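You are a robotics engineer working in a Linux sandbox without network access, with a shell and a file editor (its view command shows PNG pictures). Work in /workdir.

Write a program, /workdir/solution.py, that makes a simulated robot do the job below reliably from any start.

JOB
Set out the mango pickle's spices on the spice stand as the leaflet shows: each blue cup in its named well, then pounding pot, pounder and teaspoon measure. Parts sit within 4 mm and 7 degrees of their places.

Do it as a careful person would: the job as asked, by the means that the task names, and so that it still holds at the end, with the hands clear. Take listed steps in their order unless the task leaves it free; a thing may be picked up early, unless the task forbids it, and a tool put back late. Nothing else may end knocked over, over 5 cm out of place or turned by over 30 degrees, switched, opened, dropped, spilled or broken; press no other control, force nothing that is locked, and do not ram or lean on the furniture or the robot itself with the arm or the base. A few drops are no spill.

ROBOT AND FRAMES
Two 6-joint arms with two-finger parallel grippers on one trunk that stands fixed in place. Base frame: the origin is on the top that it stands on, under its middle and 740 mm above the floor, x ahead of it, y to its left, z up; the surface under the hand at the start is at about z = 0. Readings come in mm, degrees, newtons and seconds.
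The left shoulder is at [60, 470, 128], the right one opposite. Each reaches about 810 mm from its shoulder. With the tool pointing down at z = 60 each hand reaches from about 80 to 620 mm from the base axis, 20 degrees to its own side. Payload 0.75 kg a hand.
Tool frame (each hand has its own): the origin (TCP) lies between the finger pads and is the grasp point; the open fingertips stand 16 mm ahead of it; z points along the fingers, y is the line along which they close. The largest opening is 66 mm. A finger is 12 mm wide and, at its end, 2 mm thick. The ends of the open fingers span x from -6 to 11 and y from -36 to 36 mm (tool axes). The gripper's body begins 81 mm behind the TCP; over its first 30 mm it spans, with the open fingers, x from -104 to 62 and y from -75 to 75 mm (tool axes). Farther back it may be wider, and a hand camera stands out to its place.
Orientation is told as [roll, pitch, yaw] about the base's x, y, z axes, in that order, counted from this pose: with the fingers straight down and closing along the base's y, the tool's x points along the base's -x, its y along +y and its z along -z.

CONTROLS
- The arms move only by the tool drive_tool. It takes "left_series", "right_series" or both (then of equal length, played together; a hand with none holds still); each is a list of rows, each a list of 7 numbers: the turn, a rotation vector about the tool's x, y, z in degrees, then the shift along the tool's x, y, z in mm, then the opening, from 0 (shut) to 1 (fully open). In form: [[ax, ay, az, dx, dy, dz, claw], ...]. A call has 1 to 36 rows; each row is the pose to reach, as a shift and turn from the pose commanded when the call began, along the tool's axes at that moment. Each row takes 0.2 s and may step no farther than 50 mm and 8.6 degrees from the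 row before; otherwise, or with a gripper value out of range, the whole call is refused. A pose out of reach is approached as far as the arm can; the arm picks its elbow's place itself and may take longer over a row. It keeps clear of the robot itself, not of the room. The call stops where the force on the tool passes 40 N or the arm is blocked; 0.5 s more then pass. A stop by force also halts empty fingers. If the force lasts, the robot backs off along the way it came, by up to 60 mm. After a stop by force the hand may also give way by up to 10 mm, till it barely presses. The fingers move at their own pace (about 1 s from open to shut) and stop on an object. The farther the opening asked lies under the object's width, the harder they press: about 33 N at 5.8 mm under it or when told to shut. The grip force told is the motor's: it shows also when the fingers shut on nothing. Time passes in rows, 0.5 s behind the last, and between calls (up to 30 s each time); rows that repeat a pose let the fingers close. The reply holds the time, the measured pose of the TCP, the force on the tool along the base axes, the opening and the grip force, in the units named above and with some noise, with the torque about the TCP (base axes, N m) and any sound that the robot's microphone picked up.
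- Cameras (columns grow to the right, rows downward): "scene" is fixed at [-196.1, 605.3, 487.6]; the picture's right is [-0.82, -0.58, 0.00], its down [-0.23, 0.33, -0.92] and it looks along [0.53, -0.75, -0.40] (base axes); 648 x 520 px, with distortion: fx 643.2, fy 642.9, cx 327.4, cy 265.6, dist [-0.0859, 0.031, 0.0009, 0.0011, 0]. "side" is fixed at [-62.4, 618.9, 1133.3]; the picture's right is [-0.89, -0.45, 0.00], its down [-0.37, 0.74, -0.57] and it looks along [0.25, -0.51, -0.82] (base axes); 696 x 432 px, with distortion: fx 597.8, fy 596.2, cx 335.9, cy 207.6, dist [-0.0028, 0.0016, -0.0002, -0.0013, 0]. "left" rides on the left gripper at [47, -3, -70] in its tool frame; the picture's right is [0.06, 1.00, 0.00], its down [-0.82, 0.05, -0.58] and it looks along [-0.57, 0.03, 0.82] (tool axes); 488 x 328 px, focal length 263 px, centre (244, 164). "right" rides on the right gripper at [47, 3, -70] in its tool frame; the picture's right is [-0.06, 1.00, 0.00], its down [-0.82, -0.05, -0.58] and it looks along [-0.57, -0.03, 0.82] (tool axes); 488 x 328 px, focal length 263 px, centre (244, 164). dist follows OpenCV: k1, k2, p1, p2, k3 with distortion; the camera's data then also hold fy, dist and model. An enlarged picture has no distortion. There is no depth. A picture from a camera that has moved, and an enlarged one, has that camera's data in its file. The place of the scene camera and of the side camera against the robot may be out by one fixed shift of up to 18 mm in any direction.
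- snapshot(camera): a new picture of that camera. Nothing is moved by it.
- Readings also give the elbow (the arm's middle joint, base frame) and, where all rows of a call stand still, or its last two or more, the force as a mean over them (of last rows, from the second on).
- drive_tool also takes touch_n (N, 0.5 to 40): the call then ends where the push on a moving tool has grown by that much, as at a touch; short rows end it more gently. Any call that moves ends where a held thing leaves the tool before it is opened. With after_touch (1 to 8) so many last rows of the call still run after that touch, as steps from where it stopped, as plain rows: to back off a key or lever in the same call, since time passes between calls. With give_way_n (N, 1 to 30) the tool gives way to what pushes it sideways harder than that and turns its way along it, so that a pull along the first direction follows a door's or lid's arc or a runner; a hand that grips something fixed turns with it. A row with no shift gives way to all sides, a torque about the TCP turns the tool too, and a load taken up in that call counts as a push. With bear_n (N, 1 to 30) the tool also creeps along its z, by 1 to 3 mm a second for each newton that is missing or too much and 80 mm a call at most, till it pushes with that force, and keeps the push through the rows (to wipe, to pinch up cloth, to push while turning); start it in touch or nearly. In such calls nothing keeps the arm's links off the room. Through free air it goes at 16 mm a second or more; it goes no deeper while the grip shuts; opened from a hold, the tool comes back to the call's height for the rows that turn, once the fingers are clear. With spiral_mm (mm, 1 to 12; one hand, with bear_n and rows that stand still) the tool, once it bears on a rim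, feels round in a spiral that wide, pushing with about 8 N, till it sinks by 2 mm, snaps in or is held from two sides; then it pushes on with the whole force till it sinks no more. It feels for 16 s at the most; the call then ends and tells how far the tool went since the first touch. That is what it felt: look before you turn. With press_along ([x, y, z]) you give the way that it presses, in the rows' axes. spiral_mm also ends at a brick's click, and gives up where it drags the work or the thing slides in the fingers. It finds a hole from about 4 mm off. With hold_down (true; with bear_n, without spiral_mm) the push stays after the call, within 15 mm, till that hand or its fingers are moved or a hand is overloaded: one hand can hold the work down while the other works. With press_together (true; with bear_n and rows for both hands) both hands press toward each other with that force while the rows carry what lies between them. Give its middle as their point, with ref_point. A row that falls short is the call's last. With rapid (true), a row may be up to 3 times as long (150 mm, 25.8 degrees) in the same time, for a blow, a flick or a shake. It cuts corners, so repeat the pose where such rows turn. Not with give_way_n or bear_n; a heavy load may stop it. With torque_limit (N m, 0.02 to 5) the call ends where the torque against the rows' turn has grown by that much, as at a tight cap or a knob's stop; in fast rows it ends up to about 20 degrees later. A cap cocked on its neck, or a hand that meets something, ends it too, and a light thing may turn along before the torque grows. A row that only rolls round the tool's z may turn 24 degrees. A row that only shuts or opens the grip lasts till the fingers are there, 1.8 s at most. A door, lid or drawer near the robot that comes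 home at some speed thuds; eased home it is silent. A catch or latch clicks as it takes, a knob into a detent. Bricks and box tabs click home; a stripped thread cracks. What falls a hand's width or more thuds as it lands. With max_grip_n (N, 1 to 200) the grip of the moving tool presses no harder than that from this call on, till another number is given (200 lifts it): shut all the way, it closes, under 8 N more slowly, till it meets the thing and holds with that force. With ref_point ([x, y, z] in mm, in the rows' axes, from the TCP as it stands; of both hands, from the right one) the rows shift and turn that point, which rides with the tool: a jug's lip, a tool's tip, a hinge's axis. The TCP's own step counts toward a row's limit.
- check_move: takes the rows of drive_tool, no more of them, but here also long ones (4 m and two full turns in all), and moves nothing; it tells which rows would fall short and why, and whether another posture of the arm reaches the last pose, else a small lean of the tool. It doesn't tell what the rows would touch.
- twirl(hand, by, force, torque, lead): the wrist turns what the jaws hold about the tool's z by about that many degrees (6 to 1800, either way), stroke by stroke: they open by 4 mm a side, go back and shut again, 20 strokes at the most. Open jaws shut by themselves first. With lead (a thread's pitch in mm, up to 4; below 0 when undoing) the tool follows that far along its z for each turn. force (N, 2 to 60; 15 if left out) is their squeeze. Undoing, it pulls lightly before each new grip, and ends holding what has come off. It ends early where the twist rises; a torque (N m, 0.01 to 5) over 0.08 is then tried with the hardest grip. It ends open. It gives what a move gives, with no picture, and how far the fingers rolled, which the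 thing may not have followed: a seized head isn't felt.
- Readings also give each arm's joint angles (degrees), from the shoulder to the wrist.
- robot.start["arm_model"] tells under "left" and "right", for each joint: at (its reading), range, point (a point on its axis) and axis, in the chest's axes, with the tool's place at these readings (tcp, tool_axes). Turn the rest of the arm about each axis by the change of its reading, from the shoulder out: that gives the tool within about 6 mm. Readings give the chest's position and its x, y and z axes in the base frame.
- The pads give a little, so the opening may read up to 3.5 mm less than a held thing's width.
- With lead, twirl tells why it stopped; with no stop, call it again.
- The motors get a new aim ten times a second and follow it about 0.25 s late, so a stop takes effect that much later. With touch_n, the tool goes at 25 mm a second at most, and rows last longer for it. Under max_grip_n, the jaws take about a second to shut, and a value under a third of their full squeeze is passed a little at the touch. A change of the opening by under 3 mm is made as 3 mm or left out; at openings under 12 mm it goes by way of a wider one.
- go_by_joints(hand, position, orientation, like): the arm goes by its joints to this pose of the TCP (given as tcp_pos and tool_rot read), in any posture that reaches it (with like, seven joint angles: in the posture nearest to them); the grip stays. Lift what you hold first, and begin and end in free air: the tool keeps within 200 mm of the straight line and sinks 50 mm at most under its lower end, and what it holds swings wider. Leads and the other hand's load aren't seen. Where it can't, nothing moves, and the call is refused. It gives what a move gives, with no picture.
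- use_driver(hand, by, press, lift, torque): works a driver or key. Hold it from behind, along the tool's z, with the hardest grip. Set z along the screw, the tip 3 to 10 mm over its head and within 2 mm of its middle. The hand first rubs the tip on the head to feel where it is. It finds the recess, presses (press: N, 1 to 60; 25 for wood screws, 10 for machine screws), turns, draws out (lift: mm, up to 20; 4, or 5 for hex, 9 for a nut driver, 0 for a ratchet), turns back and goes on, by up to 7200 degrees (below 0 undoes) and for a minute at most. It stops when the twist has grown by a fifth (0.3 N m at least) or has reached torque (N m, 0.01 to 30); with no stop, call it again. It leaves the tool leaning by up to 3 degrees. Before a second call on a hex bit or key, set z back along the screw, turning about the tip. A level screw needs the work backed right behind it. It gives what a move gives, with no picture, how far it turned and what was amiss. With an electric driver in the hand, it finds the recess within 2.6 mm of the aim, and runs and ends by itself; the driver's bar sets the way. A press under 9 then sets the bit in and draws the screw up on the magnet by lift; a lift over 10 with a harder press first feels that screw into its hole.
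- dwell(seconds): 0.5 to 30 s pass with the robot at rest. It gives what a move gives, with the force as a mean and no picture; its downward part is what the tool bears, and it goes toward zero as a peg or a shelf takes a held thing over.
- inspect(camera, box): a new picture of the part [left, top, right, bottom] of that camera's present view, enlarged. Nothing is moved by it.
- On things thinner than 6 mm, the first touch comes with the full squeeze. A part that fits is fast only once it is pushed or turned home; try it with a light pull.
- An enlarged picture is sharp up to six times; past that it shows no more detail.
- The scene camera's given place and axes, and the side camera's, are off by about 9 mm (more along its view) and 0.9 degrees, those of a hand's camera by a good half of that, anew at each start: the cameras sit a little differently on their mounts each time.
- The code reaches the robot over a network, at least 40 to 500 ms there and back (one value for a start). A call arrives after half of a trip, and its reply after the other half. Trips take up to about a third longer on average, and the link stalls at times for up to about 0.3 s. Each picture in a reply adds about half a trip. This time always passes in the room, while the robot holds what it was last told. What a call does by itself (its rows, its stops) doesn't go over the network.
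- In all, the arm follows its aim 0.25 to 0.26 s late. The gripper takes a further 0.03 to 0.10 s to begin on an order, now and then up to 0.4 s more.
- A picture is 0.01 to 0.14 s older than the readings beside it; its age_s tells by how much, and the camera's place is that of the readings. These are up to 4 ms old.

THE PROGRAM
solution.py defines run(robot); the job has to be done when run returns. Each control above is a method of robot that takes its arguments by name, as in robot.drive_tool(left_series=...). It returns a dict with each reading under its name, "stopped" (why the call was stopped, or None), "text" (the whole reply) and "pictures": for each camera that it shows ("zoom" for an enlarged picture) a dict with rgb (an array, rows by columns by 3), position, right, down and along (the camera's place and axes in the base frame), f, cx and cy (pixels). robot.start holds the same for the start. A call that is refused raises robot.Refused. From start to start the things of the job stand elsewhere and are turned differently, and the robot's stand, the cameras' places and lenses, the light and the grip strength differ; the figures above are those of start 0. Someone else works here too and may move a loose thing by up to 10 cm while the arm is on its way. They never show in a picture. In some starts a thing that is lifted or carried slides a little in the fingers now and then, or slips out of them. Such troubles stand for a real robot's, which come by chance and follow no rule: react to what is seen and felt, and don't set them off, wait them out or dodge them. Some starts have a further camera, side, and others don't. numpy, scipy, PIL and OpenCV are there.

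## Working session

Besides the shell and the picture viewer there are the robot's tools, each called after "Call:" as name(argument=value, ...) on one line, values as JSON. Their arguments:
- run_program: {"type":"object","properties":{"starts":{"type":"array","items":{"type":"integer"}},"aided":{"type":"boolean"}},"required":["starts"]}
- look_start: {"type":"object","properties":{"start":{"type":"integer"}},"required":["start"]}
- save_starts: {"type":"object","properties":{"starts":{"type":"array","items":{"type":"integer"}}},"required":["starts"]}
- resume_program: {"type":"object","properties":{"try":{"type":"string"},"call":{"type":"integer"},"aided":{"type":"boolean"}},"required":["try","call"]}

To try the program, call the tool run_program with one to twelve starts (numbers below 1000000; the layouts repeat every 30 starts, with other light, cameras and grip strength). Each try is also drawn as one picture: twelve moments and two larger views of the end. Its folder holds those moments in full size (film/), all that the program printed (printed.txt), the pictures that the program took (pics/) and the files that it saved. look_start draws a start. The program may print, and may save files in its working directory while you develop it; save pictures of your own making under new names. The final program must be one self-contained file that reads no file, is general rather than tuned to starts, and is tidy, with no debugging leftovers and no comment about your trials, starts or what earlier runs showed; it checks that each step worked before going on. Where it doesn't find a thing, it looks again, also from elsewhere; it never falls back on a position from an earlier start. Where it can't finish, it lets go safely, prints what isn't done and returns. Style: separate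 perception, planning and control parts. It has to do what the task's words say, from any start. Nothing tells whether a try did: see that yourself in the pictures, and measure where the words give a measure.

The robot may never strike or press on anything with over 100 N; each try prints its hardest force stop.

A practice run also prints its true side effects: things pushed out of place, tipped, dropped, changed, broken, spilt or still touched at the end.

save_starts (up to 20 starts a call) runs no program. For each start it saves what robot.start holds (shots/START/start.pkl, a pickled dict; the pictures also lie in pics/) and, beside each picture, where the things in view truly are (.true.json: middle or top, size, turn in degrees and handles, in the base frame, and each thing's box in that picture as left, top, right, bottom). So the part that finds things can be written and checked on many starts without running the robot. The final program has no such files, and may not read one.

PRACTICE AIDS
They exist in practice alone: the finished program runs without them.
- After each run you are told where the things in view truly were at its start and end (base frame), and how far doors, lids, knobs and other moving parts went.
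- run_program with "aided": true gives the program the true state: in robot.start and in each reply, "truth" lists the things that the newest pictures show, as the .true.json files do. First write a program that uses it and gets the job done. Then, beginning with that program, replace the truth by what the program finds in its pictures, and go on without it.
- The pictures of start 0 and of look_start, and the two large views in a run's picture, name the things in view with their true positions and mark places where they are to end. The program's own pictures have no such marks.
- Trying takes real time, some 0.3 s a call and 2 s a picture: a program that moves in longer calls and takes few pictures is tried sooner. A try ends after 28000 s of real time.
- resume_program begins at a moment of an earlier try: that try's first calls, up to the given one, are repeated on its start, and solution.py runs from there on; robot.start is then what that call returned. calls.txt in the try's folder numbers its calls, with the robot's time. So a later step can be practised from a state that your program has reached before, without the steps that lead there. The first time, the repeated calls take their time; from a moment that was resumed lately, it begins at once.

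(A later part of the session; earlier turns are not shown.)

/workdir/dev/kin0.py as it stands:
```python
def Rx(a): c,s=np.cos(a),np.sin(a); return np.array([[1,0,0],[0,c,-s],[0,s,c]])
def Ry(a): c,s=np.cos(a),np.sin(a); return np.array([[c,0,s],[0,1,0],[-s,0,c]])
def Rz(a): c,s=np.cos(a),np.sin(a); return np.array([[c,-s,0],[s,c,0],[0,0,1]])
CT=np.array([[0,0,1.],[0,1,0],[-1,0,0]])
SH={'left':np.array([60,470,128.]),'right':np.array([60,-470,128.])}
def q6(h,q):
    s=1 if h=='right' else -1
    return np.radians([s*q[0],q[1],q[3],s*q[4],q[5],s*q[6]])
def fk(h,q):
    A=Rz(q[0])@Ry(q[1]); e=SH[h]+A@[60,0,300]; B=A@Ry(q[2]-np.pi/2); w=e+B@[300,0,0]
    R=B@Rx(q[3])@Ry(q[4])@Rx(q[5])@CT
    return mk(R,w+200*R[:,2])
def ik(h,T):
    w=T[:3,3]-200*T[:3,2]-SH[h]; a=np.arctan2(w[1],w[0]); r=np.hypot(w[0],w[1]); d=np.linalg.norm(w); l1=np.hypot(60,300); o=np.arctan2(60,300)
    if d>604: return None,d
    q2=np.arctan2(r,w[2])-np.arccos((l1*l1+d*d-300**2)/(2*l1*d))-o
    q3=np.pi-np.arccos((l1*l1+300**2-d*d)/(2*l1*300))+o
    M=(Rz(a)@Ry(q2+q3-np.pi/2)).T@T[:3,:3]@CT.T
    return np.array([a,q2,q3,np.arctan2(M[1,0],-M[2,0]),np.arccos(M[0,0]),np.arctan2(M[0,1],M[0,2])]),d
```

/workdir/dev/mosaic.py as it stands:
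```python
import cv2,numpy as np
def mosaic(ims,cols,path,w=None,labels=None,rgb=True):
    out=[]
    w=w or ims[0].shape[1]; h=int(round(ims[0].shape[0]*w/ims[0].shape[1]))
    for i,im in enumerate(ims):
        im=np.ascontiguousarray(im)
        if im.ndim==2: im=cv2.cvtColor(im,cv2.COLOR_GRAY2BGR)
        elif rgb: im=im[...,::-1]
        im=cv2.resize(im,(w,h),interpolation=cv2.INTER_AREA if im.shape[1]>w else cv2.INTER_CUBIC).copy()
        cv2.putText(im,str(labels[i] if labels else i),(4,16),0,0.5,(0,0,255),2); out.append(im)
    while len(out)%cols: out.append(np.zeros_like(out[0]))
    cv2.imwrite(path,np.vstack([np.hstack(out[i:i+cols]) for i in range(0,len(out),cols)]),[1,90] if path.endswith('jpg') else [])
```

```bash
cd /workdir; cat src/b_calib.py; cat dev/fit0.py; cat dev/base0.py
```

```text
# ======================================================================================
# Calibration: where the hands and their cameras truly are
# ======================================================================================

class Calibration:
    """A Kalman filter over the stand's place and the errors in both arms' readings."""
    ARM_SPREAD = {"joints": np.array([1.0, 0.7, 0.7, 3.0, 3.0, 3.0]) * DEG,
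                  "flex": np.array([0.01, 0.5, 0.7, 0.01, 1.5, 0.01]) * DEG,
                  "base": np.array([5.0, 5.0, 4.0]),
                  "mount": np.r_[[0.5 * DEG] * 3, 5.0, 4.0, 6.0],
                  "local": np.r_[[0.15 * DEG] * 3, 0.7, 0.7, 0.9]}
    LOCAL_RANGE = 15 * DEG  # joint travel over which the local error is renewed

    def __init__(self, mounts):
        self.nominal_mount = mounts
        self.slots, spread = {"stand": slice(0, 3)}, [300.0, 300.0, 30 * DEG]
        for hand, (key, values) in itertools.product(HANDS, self.ARM_SPREAD.items()):
            self.slots[hand, key] = slice(len(spread), len(spread) + len(values))
            spread += list(values)
        self.spread = np.array(spread)
        self.state, self.covariance = np.zeros(len(spread)), np.diag(self.spread ** 2)
        self.posture = {}

    def stand(self, state=None):
        """The table frame in the base frame."""
        x, y, yaw = (self.state if state is None else state)[self.slots["stand"]]
        return upright((x, y, 0), yaw)

    def seed_stand(self, pose):
        self.state[self.slots["stand"]] = *pose[:2, 3], yaw_of(pose)

    def mount(self, hand, state=None):
        """The camera in the tool frame."""
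        state = self.state if state is None else state
        return self.nominal_mount[hand] @ from_twist(state[self.slots[hand, "mount"]])

    def tool(self, hand, reading, state=None):
        """The tool's true pose in the table frame for a pose as the robot reads it."""
        state = self.state if state is None else state
        offsets, flex, base, local = (state[self.slots[hand, key]] for key in ("joints", "flex", "base", "local"))
        joints = inverse_kinematics(hand, reading)
        pose = forward_kinematics(hand, joints + offsets + flex * gravity_load(joints))
        pose = rigid(from_twist(local)[:3, :3] @ pose[..., :3, :3], pose[..., :3, 3] + base + local[3:])
        return inv(self.stand(state)) @ pose

    def camera(self, hand, reading, state=None):
        return self.tool(hand, reading, state) @ self.mount(hand, state)

    def reading_for(self, hand, pose):
        """What the robot has to read for the tool to be truly at this pose."""
        reading = self.stand() @ pose
        for _ in range(4):
            reading = reading @ inv(self.tool(hand, reading)) @ pose
        return reading

    def note_posture(self, hand, reading):
        """Let the local error fade as the arm leaves the posture where it was measured."""
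        joints = inverse_kinematics(hand, reading)
        travel = norm((joints - self.posture.get(hand, joints)) * [1, 1, 1, 0.5, 0.5, 0.3])
        self.posture[hand] = joints
        keep = np.ones(len(self.state))
        keep[self.slots[hand, "local"]] = np.exp(-travel / self.LOCAL_RANGE)
        self.state *= keep
        self.covariance = self.covariance * np.outer(keep, keep) + np.diag((1 - keep ** 2) * self.spread ** 2)

    def _linearise(self, predict, state):
        pose, steps = predict(state), 1e-4 * self.spread
        moved = np.array([predict(state + step) for step in np.diag(steps)])
        return pose, to_twist(inv(pose) @ moved).T / steps

    def expect(self, predict):
        """The pose that predict(state) gives at present, and its information matrix."""
        pose, jacobian = self._linearise(predict, self.state)
        return pose, inv(jacobian @ self.covariance @ jacobian.T + np.eye(6) * 1e-9)

    def update(self, predict, fit):
        """Take in a fit of the pose that predict(state) models."""
        state = self.state
        for _ in range(3):
            pose, jacobian = self._linearise(predict, state)
            prior = jacobian @ self.covariance @ jacobian.T
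            gain = self.covariance @ jacobian.T @ inv(np.eye(6) + fit.information @ prior)
            miss = to_twist(inv(fit.pose) @ pose) + jacobian @ (self.state - state)
            state = self.state - gain @ (fit.information @ miss + fit.gradient)
        self.state = state
        self.covariance = self.covariance - gain @ fit.information @ jacobian @ self.covariance
        self.covariance = (self.covariance + self.covariance.T) / 2
import pickle,cv2,numpy as np
from scipy.spatial.transform import Rotation as Rot
from mosaic import *
from rect import camT
exec(open('base0.py').read()); exec(open('kin0.py').read())
def proj(p,T,P):
    c=(P-T[:3,3])@T[:3,:3]; z=np.maximum(c[...,2],1e-3)
    return np.stack([p['cx']-.5+p['f']*c[...,0]/z,p['cy']-.5+p['f']*c[...,1]/z],-1)
def tw(x): return mk(Rot.from_rotvec(x[:3]).as_matrix(),x[3:])
def fmask(rgb):
    m=((rgb.max(2)<95)&(rgb.max(2).astype(int)-rgb.min(2)<22)).astype(np.uint8)
    m=cv2.morphologyEx(m,cv2.MORPH_OPEN,np.ones((9,9),np.uint8))
    n,lab,st,_=cv2.connectedComponentsWithStats(m); out=np.zeros_like(m)
    for i in range(1,n):
        if st[i,4]>3000: out[lab==i]=1
    return cv2.dilate(out,np.ones((13,13),np.uint8))==0
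G=dict(cx=-32.,R=95.6,ang=42.,LR=59.2,Ll=40.2,Lw=13.15,rw=26.4,rp=29.,hx=-78.2,hy=78.1,rh=12.8,top=38.)
COL=np.array([[235,195,70],[205,80,60],[225,222,180],[70,65,45],[235,235,235]],float); WOOD=np.array([160,100,60.]); BOARD=np.array([215,215,212.])
def seg(a,b,d=3.):
    a=np.array(a,float);b=np.array(b,float);L=np.linalg.norm(b-a); n=max(2,int(round(L/d))); t=(np.arange(n)+.5)/n
    return a+t[:,None]*(b-a),np.tile((b-a)/L,(n,1))
def circ(c,r,n=48):
    a=np.arange(n)*2*np.pi/n; u=np.c_[np.cos(a),np.sin(a),0*a]
    return np.array(c)+r*u,np.c_[-u[:,1],u[:,0],0*a]
def lab_corners(g,k):
    a=np.radians(g['ang']*(2-k)); u=np.array([np.cos(a),np.sin(a),0]); v=np.array([-u[1],u[0],0]); c=np.array([g['cx'],0,0])+g['LR']*u
    return [c+i*u*g['Lw']/2+j*v*g['Ll']/2 for i,j in((-1,-1),(1,-1),(1,1),(-1,1))]
def model(g,cam):
    parts=[]
    for k in range(5):
        C=lab_corners(g,k)
        for i in range(4):
            a,b=C[i],C[(i+1)%4]; n=4 if i%2==0 else 13; t=(np.arange(n)+1)/(n+1)
            parts.append((a+t[:,None]*(b-a),np.tile((b-a)/np.linalg.norm(b-a),(n,1)),WOOD-COL[k],f'L{k}'))
        a=np.radians(g['ang']*(2-k)); parts.append((*circ([g['cx']+g['R']*np.cos(a),g['R']*np.sin(a),0],g['rw']),np.zeros(3),f'W{k}'))
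    parts.append((*circ([g['cx'],0,0],g['rp']),np.zeros(3),'P')); parts.append((*circ([g['hx'],g['hy'],0],g['rh'],24),np.zeros(3),'H'))
    C=np.array([(-102,-134,0),(102,-134,0),(102,134,0),(-102,134,0)],float)
    for i in range(4):
        a,b=C[i],C[(i+1)%4]; out=np.cross(b-a,[0,0,1])
        if out@(cam-a)>0: parts.append((*seg(a+[0,0,8-g['top']],b+[0,0,8-g['top']],6),BOARD-WOOD,'B'))
        elif i!=1: parts.append((*seg(a,b,6),BOARD-WOOD,'T'))
    return np.vstack([p[0] for p in parts]),np.vstack([p[1] for p in parts]),np.vstack([np.tile(p[2],(len(p[0]),1)) for p in parts]),np.concatenate([[p[3]]*len(p[0]) for p in parts])
import os
GAM=float(os.environ.get('GAM',2.2))
def search(p,img,ok,T,P,Tn,E,R):
    uv=proj(p,T,P); t=proj(p,T,P+Tn*.1)-uv; t/=np.linalg.norm(t,axis=1)[:,None]+1e-12; n=np.c_[-t[:,1],t[:,0]]
    s=np.arange(-R-1,R+1.01,.5); q=(uv[:,None]+s[None,:,None]*n[:,None]).astype(np.float32)
    prof=sum(cv2.remap(img,q[...,0]+np.float32(k*t[:,:1]),q[...,1]+np.float32(k*t[:,1:]),cv2.INTER_LINEAR,borderMode=cv2.BORDER_REPLICATE) for k in(-1,0,1))/3
    good=cv2.remap(ok.astype(np.uint8),q[...,0],q[...,1],cv2.INTER_NEAREST).all(1)&((P-T[:3,3])@T[:3,2]>10)
    if GAM!=1:
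        m=np.maximum(prof.mean(1,keepdims=True),20); prof=m*(prof/m)**GAM/GAM
    g=prof[:,2:]-prof[:,:-2]; en=np.linalg.norm(E,axis=1)
    sc=np.where(en[:,None]>0,np.einsum('nsc,nc->ns',g,E/(en[:,None]+1e-9)),np.linalg.norm(g,axis=2)); s=s[1:-1]
    k=np.argmax((sc*np.exp(-.5*(s/R)**2))[:,1:-1],1)+1; i=np.arange(len(P))
    for _ in range(2): k=np.clip(k+(sc[i,k+1]>sc[i,k])*1-(sc[i,k-1]>sc[i,k])*1,1,len(s)-2)
    a,b,c=sc[i,k-1],sc[i,k],sc[i,k+1]; good&=(b>=a)&(b>=c)&(b>6)
    d=s[k]+.5*np.clip(.5*(a-c)/np.minimum(a-2*b+c,-1e-6),-1,1)
    return uv+d[:,None]*n,n,np.where(good,np.clip(b/25,0,1),0)
def refine(p,T,g=G,ranges=(8,5,3,2,2),T0=None):
    img=cv2.GaussianBlur(p['rgb'].astype(np.float32),(0,0),.6); ok=fmask(p['rgb']); ok[:2]=ok[-2:]=False; ok[:,:2]=ok[:,-2:]=False
    for R in ranges:
        P,Tn,E,tag=model(g,T[:3,3]); f,n,w=search(p,img,ok,T,P,Tn,E,R); w=w*np.where(np.abs(E).sum(1)>0,1,.25)
        for it in range(4):
            res=lambda T:((proj(p,T,P)-f)*n).sum(1)
            r=res(T); J=np.stack([(res(T@tw(e*1e-5))-r)/1e-5 for e in np.eye(6)],1)
            W=w/(1+(r/(.2*R))**2); H=J.T@(W[:,None]*J)+np.diag([100]*3+[.01]*3)
            T=T@tw(-np.linalg.solve(H,J.T@(W*r)))
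    r=res(T); return T,dict(P=P,f=f,n=n,w=w,r=r,tag=tag,H=H,ok=ok)
def template(res):
    im=np.zeros((int(260/res),int(330/res),3),np.float32)+BOARD.astype(np.float32); px=lambda P:np.round(16*(np.array(P)[...,[1,0]]/res+np.array(im.shape[1::-1])/2-.5)).astype(np.int32)
    im[:int(10/res)]=WOOD; im[-int(10/res):]=WOOD
    cv2.fillConvexPoly(im,px([(-102,-134),(102,-134),(102,134),(-102,134)]),WOOD.tolist(),8,4)
    for k in range(5): cv2.fillConvexPoly(im,px(lab_corners(G,k)),COL[k].tolist(),8,4)
    return im
def feat(im,m,res):
    l=np.log(im+10); f=np.dstack([l.mean(2),2*(l[...,0]-l[...,1]),2*(l[...,1]-l[...,2])]).astype(np.float32); m=m.astype(np.float32)[...,None]
    b=lambda a,s:cv2.GaussianBlur(a,(0,0),s/res).reshape(a.shape)
    return (b(f*m,2.5)/(b(m,2.5)+1e-4)-b(f*m,9)/(b(m,9)+1e-4))*m
def coarse(p,T,res=2.):
    xs=np.arange(-170,170,res)+res/2; ys=np.arange(-204,204,res)+res/2; X,Y=np.meshgrid(xs,ys,indexing='ij')
    uv=proj(p,T,np.stack([X,Y,0*X],-1)).astype(np.float32)
    o=cv2.remap(cv2.GaussianBlur(p['rgb'].astype(np.float32),(0,0),.8),uv[...,0],uv[...,1],cv2.INTER_LINEAR); m=cv2.remap(fmask(p['rgb']).astype(np.uint8),uv[...,0],uv[...,1],cv2.INTER_NEAREST)
    F=np.tanh(feat(o,m,res)*4); t=template(res); best=(-1e9,)
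    for a in range(-9,10,3):
        tt=cv2.warpAffine(t,cv2.getRotationMatrix2D((t.shape[1]/2-.5,t.shape[0]/2-.5),a,1),t.shape[1::-1],borderMode=cv2.BORDER_REPLICATE)
        Ft=np.tanh(feat(tt,np.ones(tt.shape[:2]),res)*4); sc=cv2.matchTemplate(F,Ft,cv2.TM_CCORR); i,j=np.unravel_index(sc.argmax(),sc.shape)
        if sc[i,j]>best[0]: best=(sc[i,j],a,xs[i]-res/2+t.shape[0]*res/2,ys[j]-res/2+t.shape[1]*res/2)
    return inv(mk(Rz(np.radians(best[1])),[best[2],best[3],0]))@T
def draw(p,T,info):
    im=cv2.resize(p['rgb'],None,fx=2,fy=2); uv=(proj(p,T,info['P'])+.5)*2-.5
    for u,w,r in zip(uv,info['w'],info['r']):
        if abs(u).max()<2000: cv2.circle(im,tuple(np.round(u).astype(int)),2,(0,255,0) if w>0 and abs(r)<.7 else (0,0,255),-1)
    return im
if __name__=='__main__':
    out={}; ims=[];lab=[]
    for s in (0,2,4,8):
        D=pickle.load(open(f'../runs/005_start{s}/log.pkl','rb')); c=np.array([t for t in D['start']['truth'] if t['name']=='brass pounder'][0]['centre'][:2])-[40,285]
        S=mk(np.eye(3),[*c,G['top']]); out[s]=[]
        for i,l in enumerate(D['log']):
            if l['tag']!='stand': continue
            p=l['pic']; T0=inv(S)@camT(p); T,info=refine(p,coarse(p,T0),ranges=(10,8,5,3,2,2))
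            good=(info['w']>0)&(abs(info['r'])<.7); fr=good.sum()/max(1,(info['w']>0).sum())
            out[s].append(dict(i=i,hand=l['cam'],T=T,T0=T0,S=S,n=good.sum(),fr=fr,read=l['read'],cmd=l['cmd'],H=info['H']))
            if i%20==0: ims.append(draw(p,T,info)); lab.append(f'{s} {i} {good.sum()} {fr:.2f}')
        print(s,[(int(o['n']),round(float(o['fr']),2)) for o in out[s]][:20], np.mean([o['fr']>.7 for o in out[s]]))
    pickle.dump(out,open('poses.pkl','wb')); mosaic(ims,4,'../view/a.jpg',488,lab)
import numpy as np, cv2, pickle, time
from scipy.spatial.transform import Rotation as Rot
R0=np.diag([-1.,1,-1])
def mk(R,p):
    T=np.eye(4); T[:3,:3]=R; T[:3,3]=p; return T
def rpy2T(p,rpy): return mk(Rot.from_euler('xyz',rpy,degrees=True).as_matrix()@R0,p)
def T2rpy(T): return Rot.from_matrix(T[:3,:3]@R0).as_euler('xyz',degrees=True)
inv=np.linalg.inv
class X:
    def __init__(s,robot):
        s.r=robot; s.last=robot.start; s.log=[]; s.cmd={h:s.read(h) for h in('left','right')}; s.grip={'left':1,'right':1}
        for h in s.cmd: s.cmd[h][:3,:3]=R0
    def read(s,h): return rpy2T(s.last[h+'_tcp_pos'],s.last[h+'_tool_rot'])
    def joints(s,h,p,rpy,like=None):
        kw={} if like is None else {'like':like}
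        s.last=s.r.go_by_joints(hand=h,position=list(map(float,p)),orientation=list(map(float,rpy)),**kw); s.cmd[h]=rpy2T(p,rpy); s.show(h,'J')
    def show(s,h,tag=''):
        T=s.read(h); c=s.cmd[h]
        print(tag,h,'t',s.last['t'],'cmd',c[:3,3].round(1),'err',(T[:3,3]-c[:3,3]).round(1),Rot.from_matrix(T[:3,:3]@c[:3,:3].T).as_rotvec(degrees=True).round(1),'q',s.last[h+'_joint angles'],'F',s.last[h+'_wrist_force'],'w',s.last[h+'_gripper_width'],s.last[h+'_grasp_force'],s.last['stopped'])
    def go(s,h,p,rpy,step=30,rstep=7,hold=1,grip=None,**kw):
        T=rpy2T(p,rpy); A=s.cmd[h]
        if grip is not None: s.grip[h]=grip
        rv=Rot.from_matrix(A[:3,:3].T@T[:3,:3]).as_rotvec(degrees=True); d=A[:3,:3].T@(T[:3,3]-A[:3,3])
        n=max(1,int(np.ceil(max(np.linalg.norm(d)/step,np.linalg.norm(rv)/rstep))))
        rows=[[*map(float,rv*k/n),*map(float,d*k/n),s.grip[h]] for k in range(1,n+1)]
        rows+=[rows[-1]]*hold
        s.last=s.r.drive_tool(**{h+'_series':rows},**kw); s.cmd[h]=T; s.show(h,'D')
    def pic(s,cam,box=None,tag=''):
        r=s.r.snapshot(camera=cam) if box is None else s.r.inspect(camera=cam,box=box)
        p=list(r['pictures'].values())[0]
        s.log.append(dict(cam=cam,box=box,tag=tag,pic=p,truth=r.get('truth'),read={k:v for k,v in s.last.items() if k not in('pictures','truth','text')},cmd={h:s.cmd[h].copy() for h in s.cmd}))
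        return p
    def save(s): pickle.dump(dict(log=s.log,start=s.r.start),open('log.pkl','wb'))
```

```bash
cd /workdir; cat dev/fing.py; cat dev/rect.py; cat dev/mosaic.py; cat dev/fit1.py; cat shots/0/pics/000_scene.true.json | head -120; ls shots/0/pics runs/005_start0 runs/006_start23
```

```text
from fit0 import *
from scipy.optimize import least_squares
np.set_printoptions(linewidth=200,suppress=True,precision=2)
# finger outline per side: A tip near corner (outer), B tip far corner (inner), up-directions
def lines(x,w):
    out=[]
    for k,s in enumerate((-1,1)):
        a=x[14*k:14*k+14]; y=lambda v:s*(w/2+v)
        A=np.array([a[0],y(a[1]),a[2]]); A2=np.array([a[3],y(a[4]),-14]); B=np.array([a[5],y(a[6]),a[7]]); B2=np.array([a[8],y(a[9]),-24]); C=np.array([a[10],y(a[11]),a[12]])
        out+=[(A,A2,s,.06),(B,B2,-s,.06),(C,B,-s,.2)]
    return out
def pts(x,w):
    P=[];Tn=[]
    for a,b,s,m in lines(x,w):
        n=14 if m<.1 else 7; t=np.linspace(m,1-m,n); P.append(a+t[:,None]*(b-a)); Tn.append(np.tile(-s*(b-a)/np.linalg.norm(b-a),(n,1)))
    return np.vstack(P),np.vstack(Tn)
x=np.array([7,3,16,16,11,-5,0,16,-18,0,7,0,16,0.]*2); x0=x.copy()
V=[];cams={}
def add(key,p,r,h):
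    Tr=rpy2T(r[h+'_tcp_pos'],r[h+'_tool_rot']); C=inv(Tr)@camT(p); cams.setdefault(key,dict(C0=C,C=C.copy())); V.append(dict(key=key,p=p,w=r[h+'_gripper_width']))
for s in range(30):
    st=pickle.load(open(f'../shots/{s}/start.pkl','rb'))
    for h in('left','right'): add((s,h),st['pictures'][h],st,h)
for s in (0,2,4,8):
    for l in pickle.load(open(f'../runs/005_start{s}/log.pkl','rb'))['log']:
        if l['tag']=='finger' and l['read'][l['cam']+'_gripper_width']>30: add((s,l['cam']),l['pic'],l['read'],l['cam'])
for h in('left','right'):
    A=np.array([c['C0'] for k,c in cams.items() if k[1]==h]); print(h,A[:,:3,3].mean(0),A[:,:3,3].std(0),Rot.from_matrix(A[:,:3,:3]).mean().as_matrix().T.round(4).tolist())
def meas(v,R):
    P,Tn=pts(x,v['w']); img=cv2.GaussianBlur(v['p']['rgb'].astype(np.float32),(0,0),.6); ok=np.ones(img.shape[:2],bool)
    v['f'],v['n'],v['wt']=search(v['p'],img,ok,cams[v['key']]['C'],P,Tn,np.ones_like(P),R)
def res(v,x,C): return ((proj(v['p'],C,pts(x,v['w'])[0])-v['f'])*v['n']).sum(1)
def lg(T): return np.r_[Rot.from_matrix(T[:3,:3]).as_rotvec(),T[:3,3]]
if __name__=='__main__':
  PW=np.diag(1/np.array([.009]*3+[3]*3)**2)
  for R in (30,30,20,20,12,12,8,5,3,3,3):
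    for v in V: meas(v,R)
    for it in range(2):
        A=np.eye(28)/3**2; b=(x-x0)/3**2; keep={}
        for key,c in cams.items():
            H=PW.copy(); g=PW@lg(inv(c['C0'])@c['C']); B=np.zeros((6,28))
            for v in V:
                if v['key']!=key: continue
                r=res(v,x,c['C']); W=v['wt']/(1+(r/(.15*R))**2)/(.15*R)**2
                J=np.stack([(res(v,x,c['C']@tw(e*1e-5))-r)/1e-5 for e in np.eye(6)],1); K=np.stack([(res(v,x+e*1e-4,c['C'])-r)/1e-4 for e in np.eye(28)],1)
                H+=J.T@(W[:,None]*J); g+=J.T@(W*r); B+=J.T@(W[:,None]*K); A+=K.T@(W[:,None]*K); b+=K.T@(W*r)
            A-=B.T@np.linalg.solve(H,B); b-=B.T@np.linalg.solve(H,g); keep[key]=(H,g,B)
        dx=-np.linalg.solve(A,b); x=x+dx
        for key,(H,g,B) in keep.items(): cams[key]['C']=cams[key]['C']@tw(-np.linalg.solve(H,g+B@dx))
    rr=np.array([np.median(abs(res(v,x,cams[v['key']]['C']))[v['wt']>0]) for v in V])
  print(np.sort(rr)[::8]); print(x.reshape(2,14))
  D={k:lg(inv(c['C0'])@c['C']) for k,c in cams.items()}; A=np.array(list(D.values())); print('mean',np.degrees(A.mean(0)[:3]),A.mean(0)[3:],'sd',np.degrees(A.std(0)[:3]),A.std(0)[3:])
  for s in(0,2,4,8):
    for h in('right','left'): print(s,h,np.degrees(D[s,h][:3]),D[s,h][3:])
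  pickle.dump(x,open('finger.pkl','wb'))
  mosaic([draw(v['p'],cams[v['key']]['C'],dict(P=pts(x,v['w'])[0],w=v['wt'],r=res(v,x,cams[v['key']]['C']))) for v in V[::16]],3,'../view/a.jpg',600)
import pickle,cv2,numpy as np
from mosaic import *
def camT(p):
    R=np.array([p['right'],p['down'],p['along']]).T
    u,_,v=np.linalg.svd(R); T=np.eye(4); T[:3,:3]=u@v; T[:3,3]=p['position']; return T
def proj(p,T,P):
    c=(P-T[:3,3])@T[:3,:3]
    return np.stack([p['cx']+p['f']*c[...,0]/c[...,2],p['cy']+p['f']*c[...,1]/c[...,2]],-1)
def ortho(p,T,c,z,hx=120,hy=150,res=0.25):
    # image: up = +x, left = +y
    xs=c[0]+np.arange(hx,-hx,-res); ys=c[1]+np.arange(hy,-hy,-res)
    X,Y=np.meshgrid(xs,ys,indexing='ij')
    uv=proj(p,T,np.stack([X,Y,np.full_like(X,z)],-1)).astype(np.float32)
    return cv2.remap(p['rgb'],uv[...,0],uv[...,1],cv2.INTER_CUBIC)
def grid(im,hx=120,hy=150,res=0.25,step=20):
    im=im.copy()
    for x in range(-hx//step*step+step,hx,step):
        r=int((hx-x)/res); cv2.line(im,(0,r),(im.shape[1],r),(0,255,255),1); cv2.putText(im,str(x),(2,r-2),0,0.45,(0,255,0),1)
    for y in range(-hy//step*step+step,hy,step):
        r=int((hy-y)/res); cv2.line(im,(r,0),(r,im.shape[0]),(0,255,255),1); cv2.putText(im,str(y),(r+2,12),0,0.45,(0,255,0),1)
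    return im
if __name__=='__main__':
    L=pickle.load(open('../runs/004_start0/log.pkl','rb'))['log']
    p=L[6]['pic']; print({k:v for k,v in p.items() if k!='rgb'}); print({k:v for k,v in L[7]['pic'].items() if k!='rgb'})
    im=cv2.resize(p['rgb'],None,fx=3,fy=3,interpolation=cv2.INTER_CUBIC)
    cv2.imwrite('../view/a.jpg',im[...,::-1])
import cv2,numpy as np
def mosaic(ims,cols,path,w=None,labels=None,rgb=True):
    out=[]
    w=w or ims[0].shape[1]; h=int(round(ims[0].shape[0]*w/ims[0].shape[1]))
    for i,im in enumerate(ims):
        im=np.ascontiguousarray(im)
        if im.ndim==2: im=cv2.cvtColor(im,cv2.COLOR_GRAY2BGR)
        elif rgb: im=im[...,::-1]
        im=cv2.resize(im,(w,h),interpolation=cv2.INTER_AREA if im.shape[1]>w else cv2.INTER_CUBIC).copy()
        cv2.putText(im,str(labels[i] if labels else i),(4,16),0,0.5,(0,0,255),2); out.append(im)
    while len(out)%cols: out.append(np.zeros_like(out[0]))
    cv2.imwrite(path,np.vstack([np.hstack(out[i:i+cols]) for i in range(0,len(out),cols)]),[1,90] if path.endswith('jpg') else [])
from fit0 import *
from scipy.optimize import least_squares
np.set_printoptions(linewidth=200,suppress=True,precision=2)
def score(info):
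    L=np.char.startswith(info['tag'],'L')&(info['w']>0); g=L&(abs(info['r'])<.8)
    return g.sum(),g.sum()/max(L.sum(),1)
def multi(p,T0):
    best=None
    for ax,ay in [(0,0),(4,0),(-4,0),(0,4),(0,-4),(4,4),(-4,4),(4,-4),(-4,-4)]:
        T1=T0.copy(); T1[:3,:3]=Rot.from_rotvec([ax,ay,0],degrees=True).as_matrix()@T0[:3,:3]
        T,info=refine(p,coarse(p,T1),ranges=(10,8,5,3,2,2)); n,fr=score(info)
        if best is None or n*fr>best[0]: best=(n*fr,T,info,n,fr)
        if fr>.85 and n>70: break
    return best[1:]
if __name__=='__main__':
    out=pickle.load(open('poses.pkl','rb'))
    for s in out:
        D=pickle.load(open(f'../runs/005_start{s}/log.pkl','rb'))
        for o in out[s]:
            p=D['log'][o['i']]['pic']; o['T'],o['info'],o['n'],o['fr']=multi(p,o['T0']); o['info'].pop('ok'); o['p']={k:p[k] for k in('f','cx','cy')}
        print(s,np.mean([o['fr']>.75 and o['n']>60 for o in out[s]]),np.sort([o['fr'] for o in out[s]])[::6])
    pickle.dump(out,open('poses1.pkl','wb'))
    for o in out[0]:
        if o['fr']>.75 and o['n']>60:
            h=o['hand']; r=o['read']; Tr=rpy2T(r[h+'_tcp_pos'],r[h+'_tool_rot']); C=inv(Tr)@o['S']@o['T0']; Tt=o['S']@o['T']@inv(C)
            print(h[0],np.array(r[h+'_joint angles']).round(),(Tt[:3,3]-Tr[:3,3]).round(1),Rot.from_matrix(Tt[:3,:3]@Tr[:3,:3].T).as_rotvec(degrees=True).round(1),np.degrees(ik(h,Tt)[0]-ik(h,Tr)[0]).round(1)) if o['i']%2==0 else 0
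{"time_s": 0.0, "things": [{"name": "turmeric cup", "centre": [303.0, -247.0, 26.0], "size": [50.0, 50.0, 36.0], "yaw": 90.0, "tilt": 0, "foot_top_z": [8.0, 44.0], "box": [363, 273, 394, 300]}, {"name": "chilli cup", "centre": [335.0, -359.0, 26.0], "size": [50.0, 50.0, 36.0], "yaw": -101.0, "tilt": 0, "foot_top_z": [8.0, 44.0], "box": [381, 249, 410, 278]}, {"name": "hing cup", "centre": [272.0, 235.0, 26.0], "size": [50.0, 50.0, 36.0], "yaw": -101.0, "tilt": 0, "foot_top_z": [8.0, 44.0], "box": [145, 428, 195, 484]}, {"name": "mustard cup", "centre": [378.0, 138.0, 26.0], "size": [50.0, 50.0, 36.0], "yaw": -19.0, "tilt": 0, "foot_top_z": [8.0, 44.0], "box": [149, 360, 192, 405]}, {"name": "salt cup", "centre": [275.0, 119.0, 26.0], "size": [50.0, 50.0, 36.0], "yaw": -153.0, "tilt": 0, "foot_top_z": [8.0, 44.0], "box": [219, 379, 262, 427]}, {"name": "brass pounding pot", "centre": [237.0, -355.0, 33.0], "size": [56.0, 56.0, 50.0], "yaw": -33.0, "tilt": 0, "foot_top_z": [8.0, 58.0], "box": [427, 253, 462, 292]}, {"name": "brass pounder", "centre": [370.0, 218.0, 61.0], "size": [22.0, 22.0, 106.0], "yaw": -90.0, "tilt": 0, "foot_top_z": [8.0, 114.0], "box": [106, 349, 135, 421]}, {"name": "teaspoon measure", "centre": [426.0, -311.0, 16.0], "size": [119.0, 30.0, 16.0], "yaw": -90.0, "tilt": 0, "foot_top_z": [8.0, 24.0], "box": [316, 251, 359, 280]}, {"name": "spice stand", "centre": [330.0, -67.0, 29.0], "size": [268.0, 204.0, 42.0], "yaw": -90.0, "tilt": 0, "foot_top_z": [8.0, 50.0], "box": [182, 273, 405, 406]}, {"name": "spice work board", "centre": [330.0, -67.0, 14.0], "size": [660.0, 240.0, 28.0], "yaw": -90.0, "tilt": 0, "foot_top_z": [0.0, 28.0], "box": [74, 254, 467, 513]}, {"name": "spice stand leaflet", "centre": [579.0, -35.0, 133.0], "size": [420.0, 193.0, 265.0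], "yaw": -93.0, "tilt": 0, "foot_top_z": [0.0, 265.0], "box": [40, 123, 294, 385]}]}runs/005_start0:
calls.txt
film
film.png
log.pkl
pics
printed.txt
solution.py

runs/006_start23:
calls.txt
film
film.png
log.pkl
pics
printed.txt
solution.py

shots/0/pics:
000_left.json
000_left.png
000_left.true.json
000_right.json
000_right.png
000_right.true.json
000_scene.json
000_scene.png
000_scene.true.json
000_side.json
000_side.png
000_side.true.json
```

View /workdir/start0/pics/000_side.png

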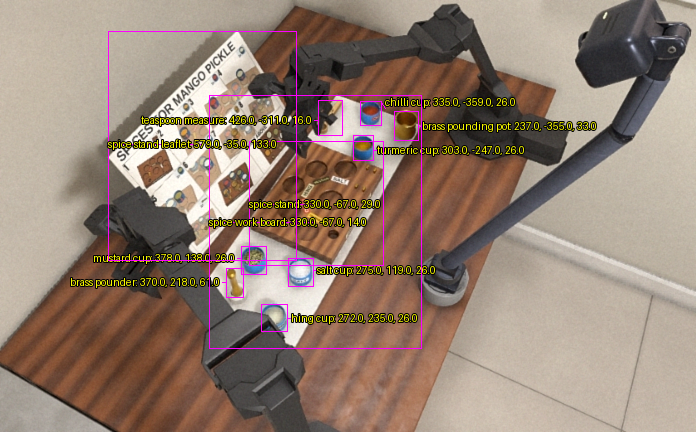

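View /workdir/start0/pics/000_right.png

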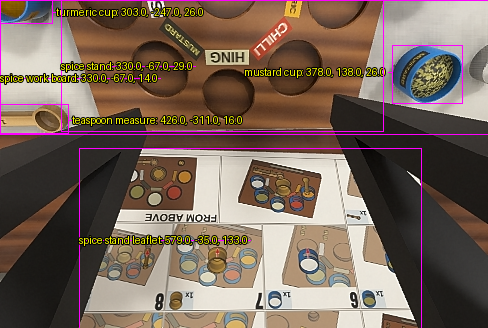

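```bash
cd /workdir/dev; cat > m2.py <<'E'
import pickle,sys
from mosaic import *
L=pickle.load(open('../runs/006_start23/log.pkl','rb'))['log']
print(len(L)); 
for i,l in enumerate(L): print(i,l['cam'],l['tag'],l['box'],l['read'][l['cam']+'_tcp_pos'] if l['cam'] in('left','right') else '',l['read'][l['cam']+'_tool_rot'] if l['cam'] in('left','right') else '')
mosaic([l['pic']['rgb'] for l in L[:24]],4,'../view/a.jpg',488)
E
python m2.py; cat ../runs/006_start23/solution.py | tail -40
```

```text
15
0 scene pounder [219, 335, 366, 452]  
1 scene pot [269, 245, 342, 304]  
2 scene grip [54, 62, 295, 255]  
3 scene grip [54, 62, 295, 255]  
4 right  None [161.6, -60.5, 142.8] [-1.3, 20.0, -0.3]
5 right well [213, 34, 408, 165] [161.6, -60.5, 142.8] [-1.3, 20.0, -0.3]
6 right pegs [64, 0, 267, 136] [161.6, -60.5, 142.8] [-1.3, 20.0, -0.3]
7 right  None [246.1, -238.4, 106.5] [-1.1, -24.1, 0.9]
8 right leaf [170, 100, 320, 200] [246.1, -238.4, 106.5] [-1.1, -24.1, 0.9]
9 right leaf [170, 140, 320, 240] [246.1, -238.4, 106.5] [-1.1, -24.1, 0.9]
10 right leaf [170, 180, 320, 280] [246.1, -238.4, 106.5] [-1.1, -24.1, 0.9]
11 right spoon [131, 36, 371, 198] [281.8, -264.5, 114.6] [-1.0, 20.9, -0.2]
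12 right spoon [153, 105, 350, 238] [205.3, -263.8, 106.0] [-0.7, 0.7, 0.2]
13 right pot [155, 49, 350, 180] [206.6, -225.6, 134.3] [-1.1, 20.6, -0.2]
14 right cup [131, 37, 325, 167] [102.4, -286.4, 128.7] [-0.4, -0.2, -40.2]
    return mk(R,w+200*R[:,2])
def ik(h,T):
    w=T[:3,3]-200*T[:3,2]-SH[h]; a=np.arctan2(w[1],w[0]); r=np.hypot(w[0],w[1]); d=np.linalg.norm(w); l1=np.hypot(60,300); o=np.arctan2(60,300)
    if d>604: return None,d
    q2=np.arctan2(r,w[2])-np.arccos((l1*l1+d*d-300**2)/(2*l1*d))-o
    q3=np.pi-np.arccos((l1*l1+300**2-d*d)/(2*l1*300))+o
    M=(Rz(a)@Ry(q2+q3-np.pi/2)).T@T[:3,:3]@CT.T
    return np.array([a,q2,q3,np.arctan2(M[1,0],-M[2,0]),np.arccos(M[0,0]),np.arctan2(M[0,1],M[0,2])]),d
def uv(p,P):
    d=np.array(P,float)-p['position']; z=d@p['along']
    return p['cx']+p['f']*(d@p['right'])/z,p['cy']+p['f']*(d@p['down'])/z,p['f']/z
def zoom(x,cam,P,r,tag):
    p=x.r.snapshot(camera=cam)['pictures'][cam] if cam in('left','right') else x.r.start['pictures'][cam]
    u,v,s=uv(p,P); H,W=p['rgb'].shape[:2]; hh=r*s; hw=hh*W/H
    u=np.clip(u,hw,W-hw); v=np.clip(v,hh,H-hh)
    x.pic(cam,[int(u-hw),int(v-hh),int(u+hw),int(v+hh)],tag)
def run(robot):
    x=X(robot); x.show=lambda *a:None
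    tr={t['name']:np.array(t['centre']) for t in robot.start['truth']}
    x.joints('right',[300,-470,280],[0,0,0]); x.joints('left',[350,470,280],[0,0,0])
    zoom(x,'scene',tr['brass pounder'],70,'pounder')
    zoom(x,'scene',tr['brass pounding pot'],60,'pot')
    for yaw in (0,-90):
        x.go('left',[350,200,270],[0,0,yaw+14],hold=3); zoom(x,'scene',[350,200,330],110,'grip'); 
    x.go('left',[350,470,280],[0,0,0])
    h='right'; c=tr['brass pounder'][:2]-[40,285]
    x.go(h,[c[0],-250,200],[0,0,0])
    x.go(h,[c[0]-20,c[1]-40,150],[0,20,0],hold=3); x.pic(h); zoom(x,h,[c[0]-32,c[1],38],45,'well'); zoom(x,h,[c[0]-78,c[1]-95,38],45,'pegs')
    lf=tr['spice stand leaflet']
    x.go(h,[lf[0]-190,lf[1]-100,110],[0,-25,0],hold=3); x.pic(h); 
    for b in ([170,100,320,200],[170,140,320,240],[170,180,320,280]): x.pic(h,b,'leaf')
    x.go(h,[c[0],-250,200],[0,0,0])
    s=tr['teaspoon measure']
    x.go(h,[s[0]+10,s[1],120],[0,20,0],hold=3); zoom(x,h,s,55,'spoon')
    x.go(h,[s[0]-70,s[1],110],[0,0,0],hold=3); zoom(x,h,s,50,'spoon')
    s=tr['brass pounding pot']
    x.go(h,[s[0]+10,s[1],140],[0,20,0],hold=3); zoom(x,h,s,45,'pot')
    s=tr['chilli cup']
    x.go(h,[s[0]-10,s[1]+20,130],[0,0,-40],hold=3); zoom(x,h,s,45,'cup')
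    x.save()
```

View /workdir/view/a.jpg

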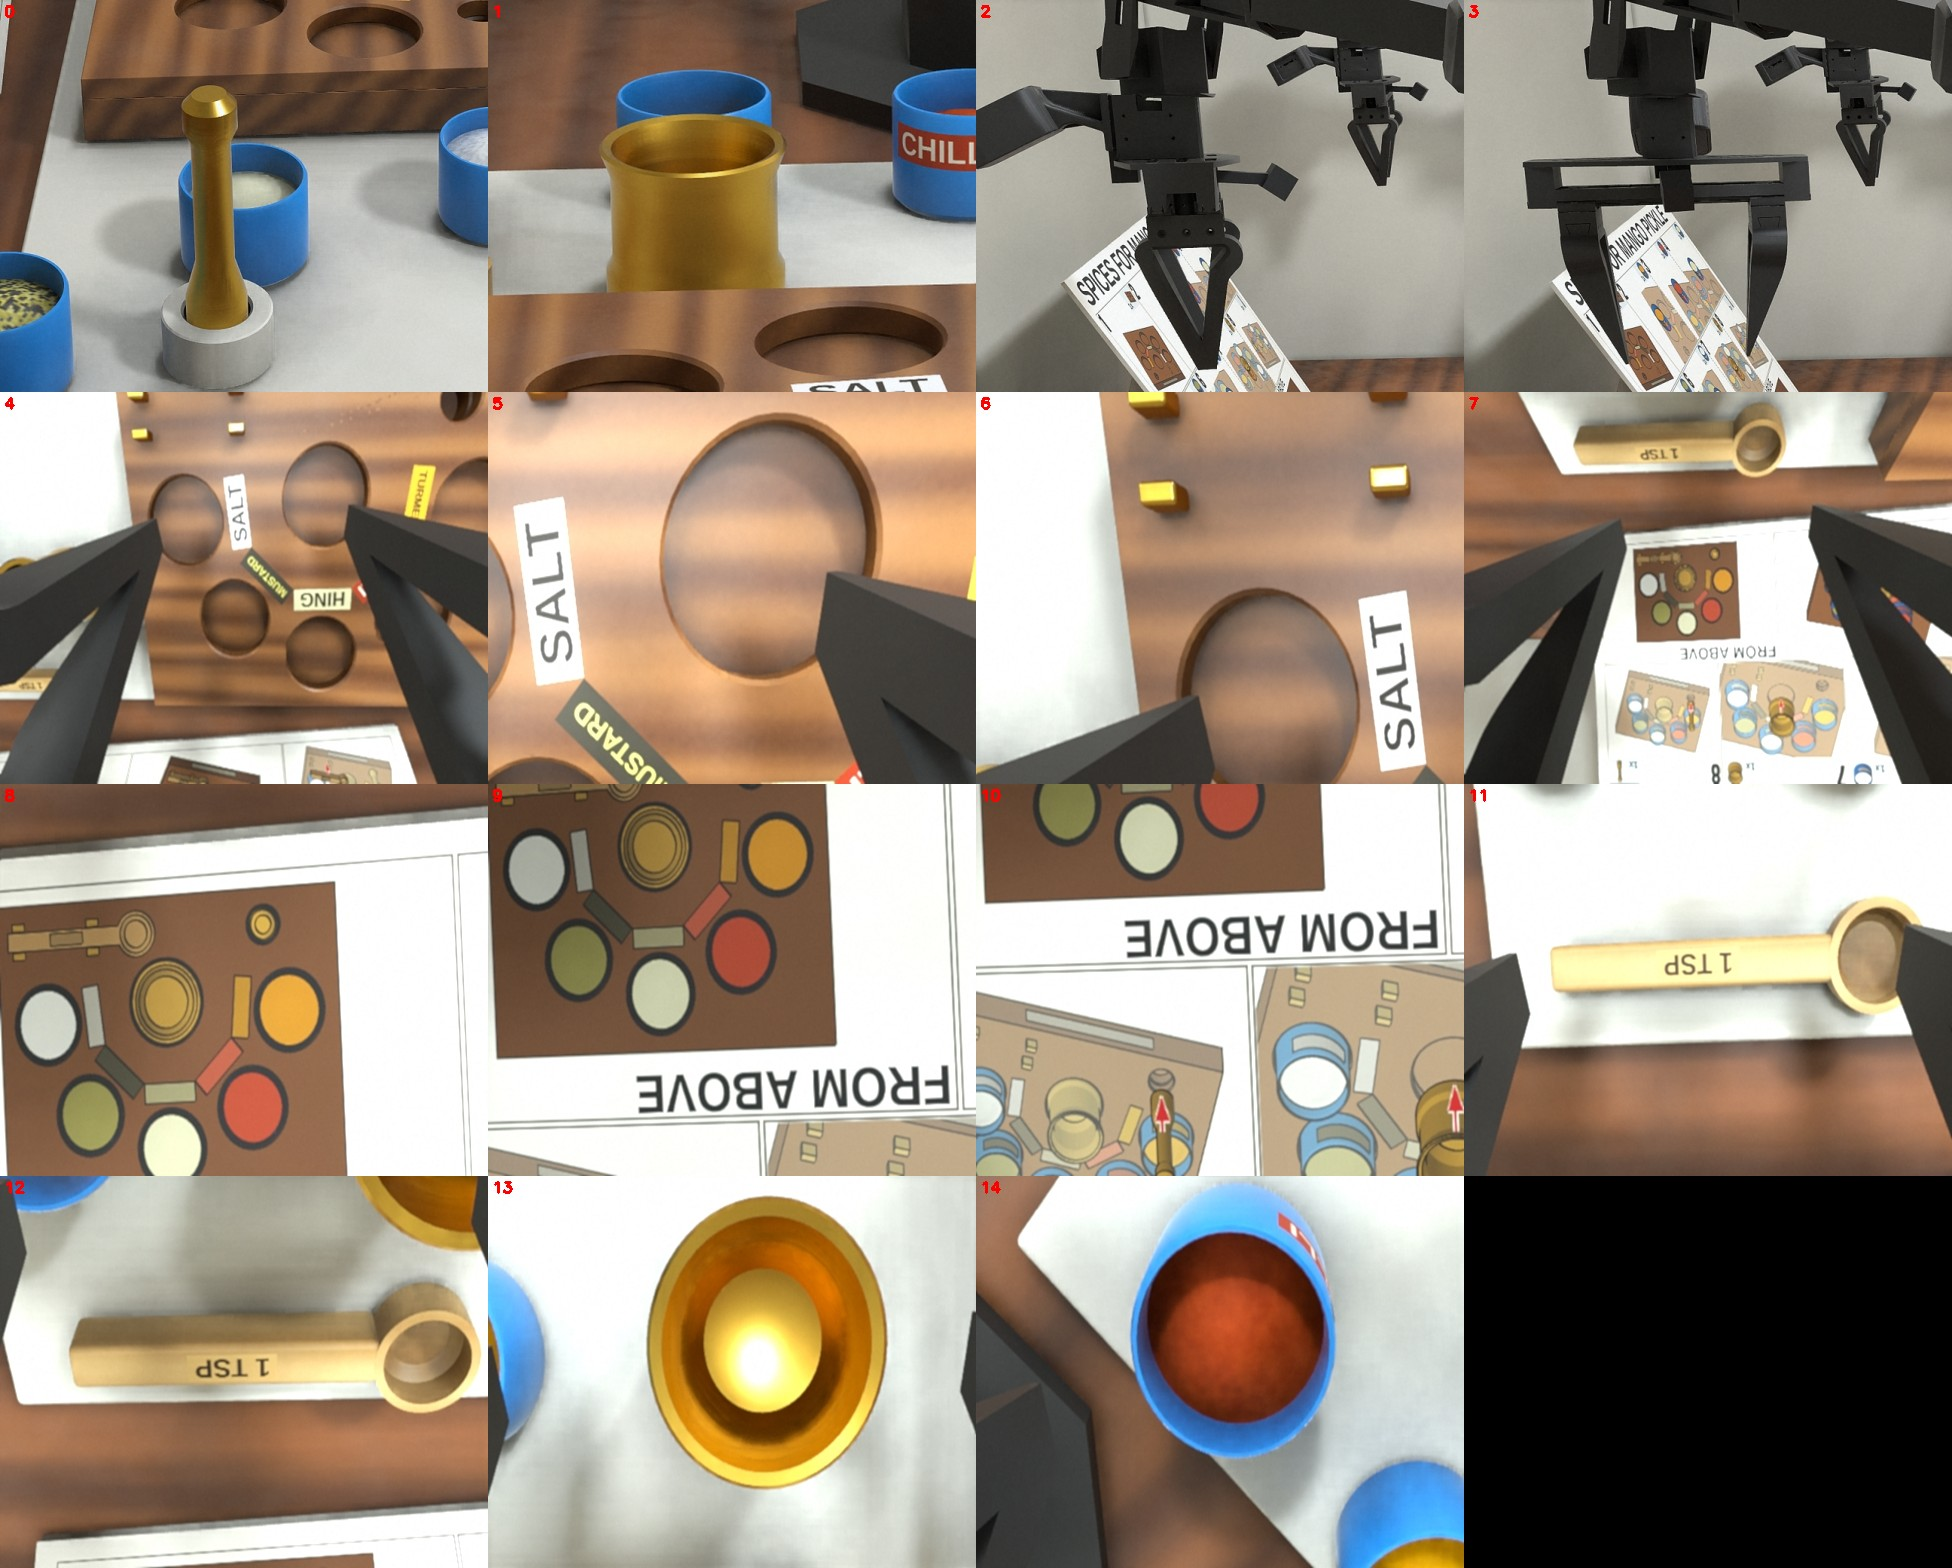

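```bash
cd /workdir; python - <<'E'
import pickle,numpy as np
for s in (0,2,3,8,24):
    st=pickle.load(open(f'shots/{s}/start.pkl','rb'))
    print(s,st['left_tcp_pos'],st['right_tcp_pos'],st['right_joint angles'])
m=st['arm_model']['right']
print({k:v for k,v in m.items() if k!='joints'}) if isinstance(m,dict) else print(m)
print(m.get('joints'))
print({k:(v if k!='rgb' else v.shape) for k,v in st['pictures']['right'].items()})
print([k for k in st])
E
cat runs/005_start2/printed.txt | head -5; tail -5 runs/005_start2/calls.txt
```

```text
0 [413.3, 314.5, 228.4] [345.3, -66.7, 226.1] [54.7, 31.5, 0.0, 44.4, 0.0, 105.4, 54.2]
2 [270.0, 229.4, 312.1] [283.9, -45.1, 264.5] [62.2, 30.9, 0.0, 37.7, 0.1, 112.7, 61.7]
3 [277.8, 396.2, 337.3] [394.8, -469.3, 202.2] [0.2, -3.7, 0.0, 99.3, -0.1, 85.5, 0.2]
8 [276.4, 315.8, 339.8] [394.5, -470.3, 202.1] [0.0, -3.7, 0.0, 99.3, -0.1, 85.6, -0.3]
24 [341.0, 242.4, 267.4] [280.6, -61.5, 277.1] [61.6, 27.1, 0.0, 41.6, 0.2, 112.7, 61.1]
{'at': [61.6, 27.07, 0.0, 41.65, 0.18, 112.66, 61.05], 'range': [[-175.0, 175.0], [-104.0, 70.0], [0.0, 0.0], [2.0, 178.0], [-175.0, 175.0], [-105.0, 126.0], [-175.0, 175.0]], 'point': [[60.0, -470.0, -48.0], [60.0, -470.0, 0.0], [60.0, -470.0, 0.0], [150.2, -303.3, 240.1], [238.8, -139.3, 312.7], [283.1, -57.4, 349.0], [281.7, -59.4, 244.2]], 'axis': [[0.0, 0.0, 1.0], [-0.8796, 0.4757, 0.0], [0.0, 0.0, 0.0], [-0.8796, 0.4757, 0.0], [0.4432, 0.8196, 0.363], [-0.8802, 0.4747, 0.0029], [-0.014, -0.0198, -0.9997]], 'slides': [False, False, False, False, False, False, False], 'tcp': [280.4, -61.3, 149.3], 'tool_axes': [[-0.9999, -0.0097, 0.0134], [-0.01, 0.9998, -0.0196], [-0.0132, -0.0198, -0.9997]]}
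None
{'position': array([233.5, -57.9, 348. ]), 'right': array([ 0.0506,  0.9985, -0.0217]), 'down': array([ 0.8246, -0.0295,  0.565 ]), 'along': array([ 0.5634, -0.0465, -0.8248]), 'f': 262.7, 'cx': 244.0, 'cy': 164.0, 'age_s': 0.104, 'rgb': (328, 488, 3)}
['stopped', 'text', 't', 'left_tcp_pos', 'left_tool_rot', 'left_wrist_force', 'left_moment', 'left_gripper_width', 'left_grasp_force', 'left_joint angles', 'left_elbow', 'right_tcp_pos', 'right_tool_rot', 'right_wrist_force', 'right_moment', 'right_gripper_width', 'right_grasp_force', 'right_joint angles', 'right_elbow', 'chest position', 'chest axes', 'pictures', 'arm_model']
stopped stopped in row 20 (right hand): the arm was blocked (upper arm on something outside); the commanded pose is now the measured one [ 197.36842123 -307.87548697  175.75733384]
182 338.7 s drive_tool
183 339.0 s snapshot
184 342.2 s drive_tool
185 342.6 s snapshot
186 344.8 s drive_tool
```

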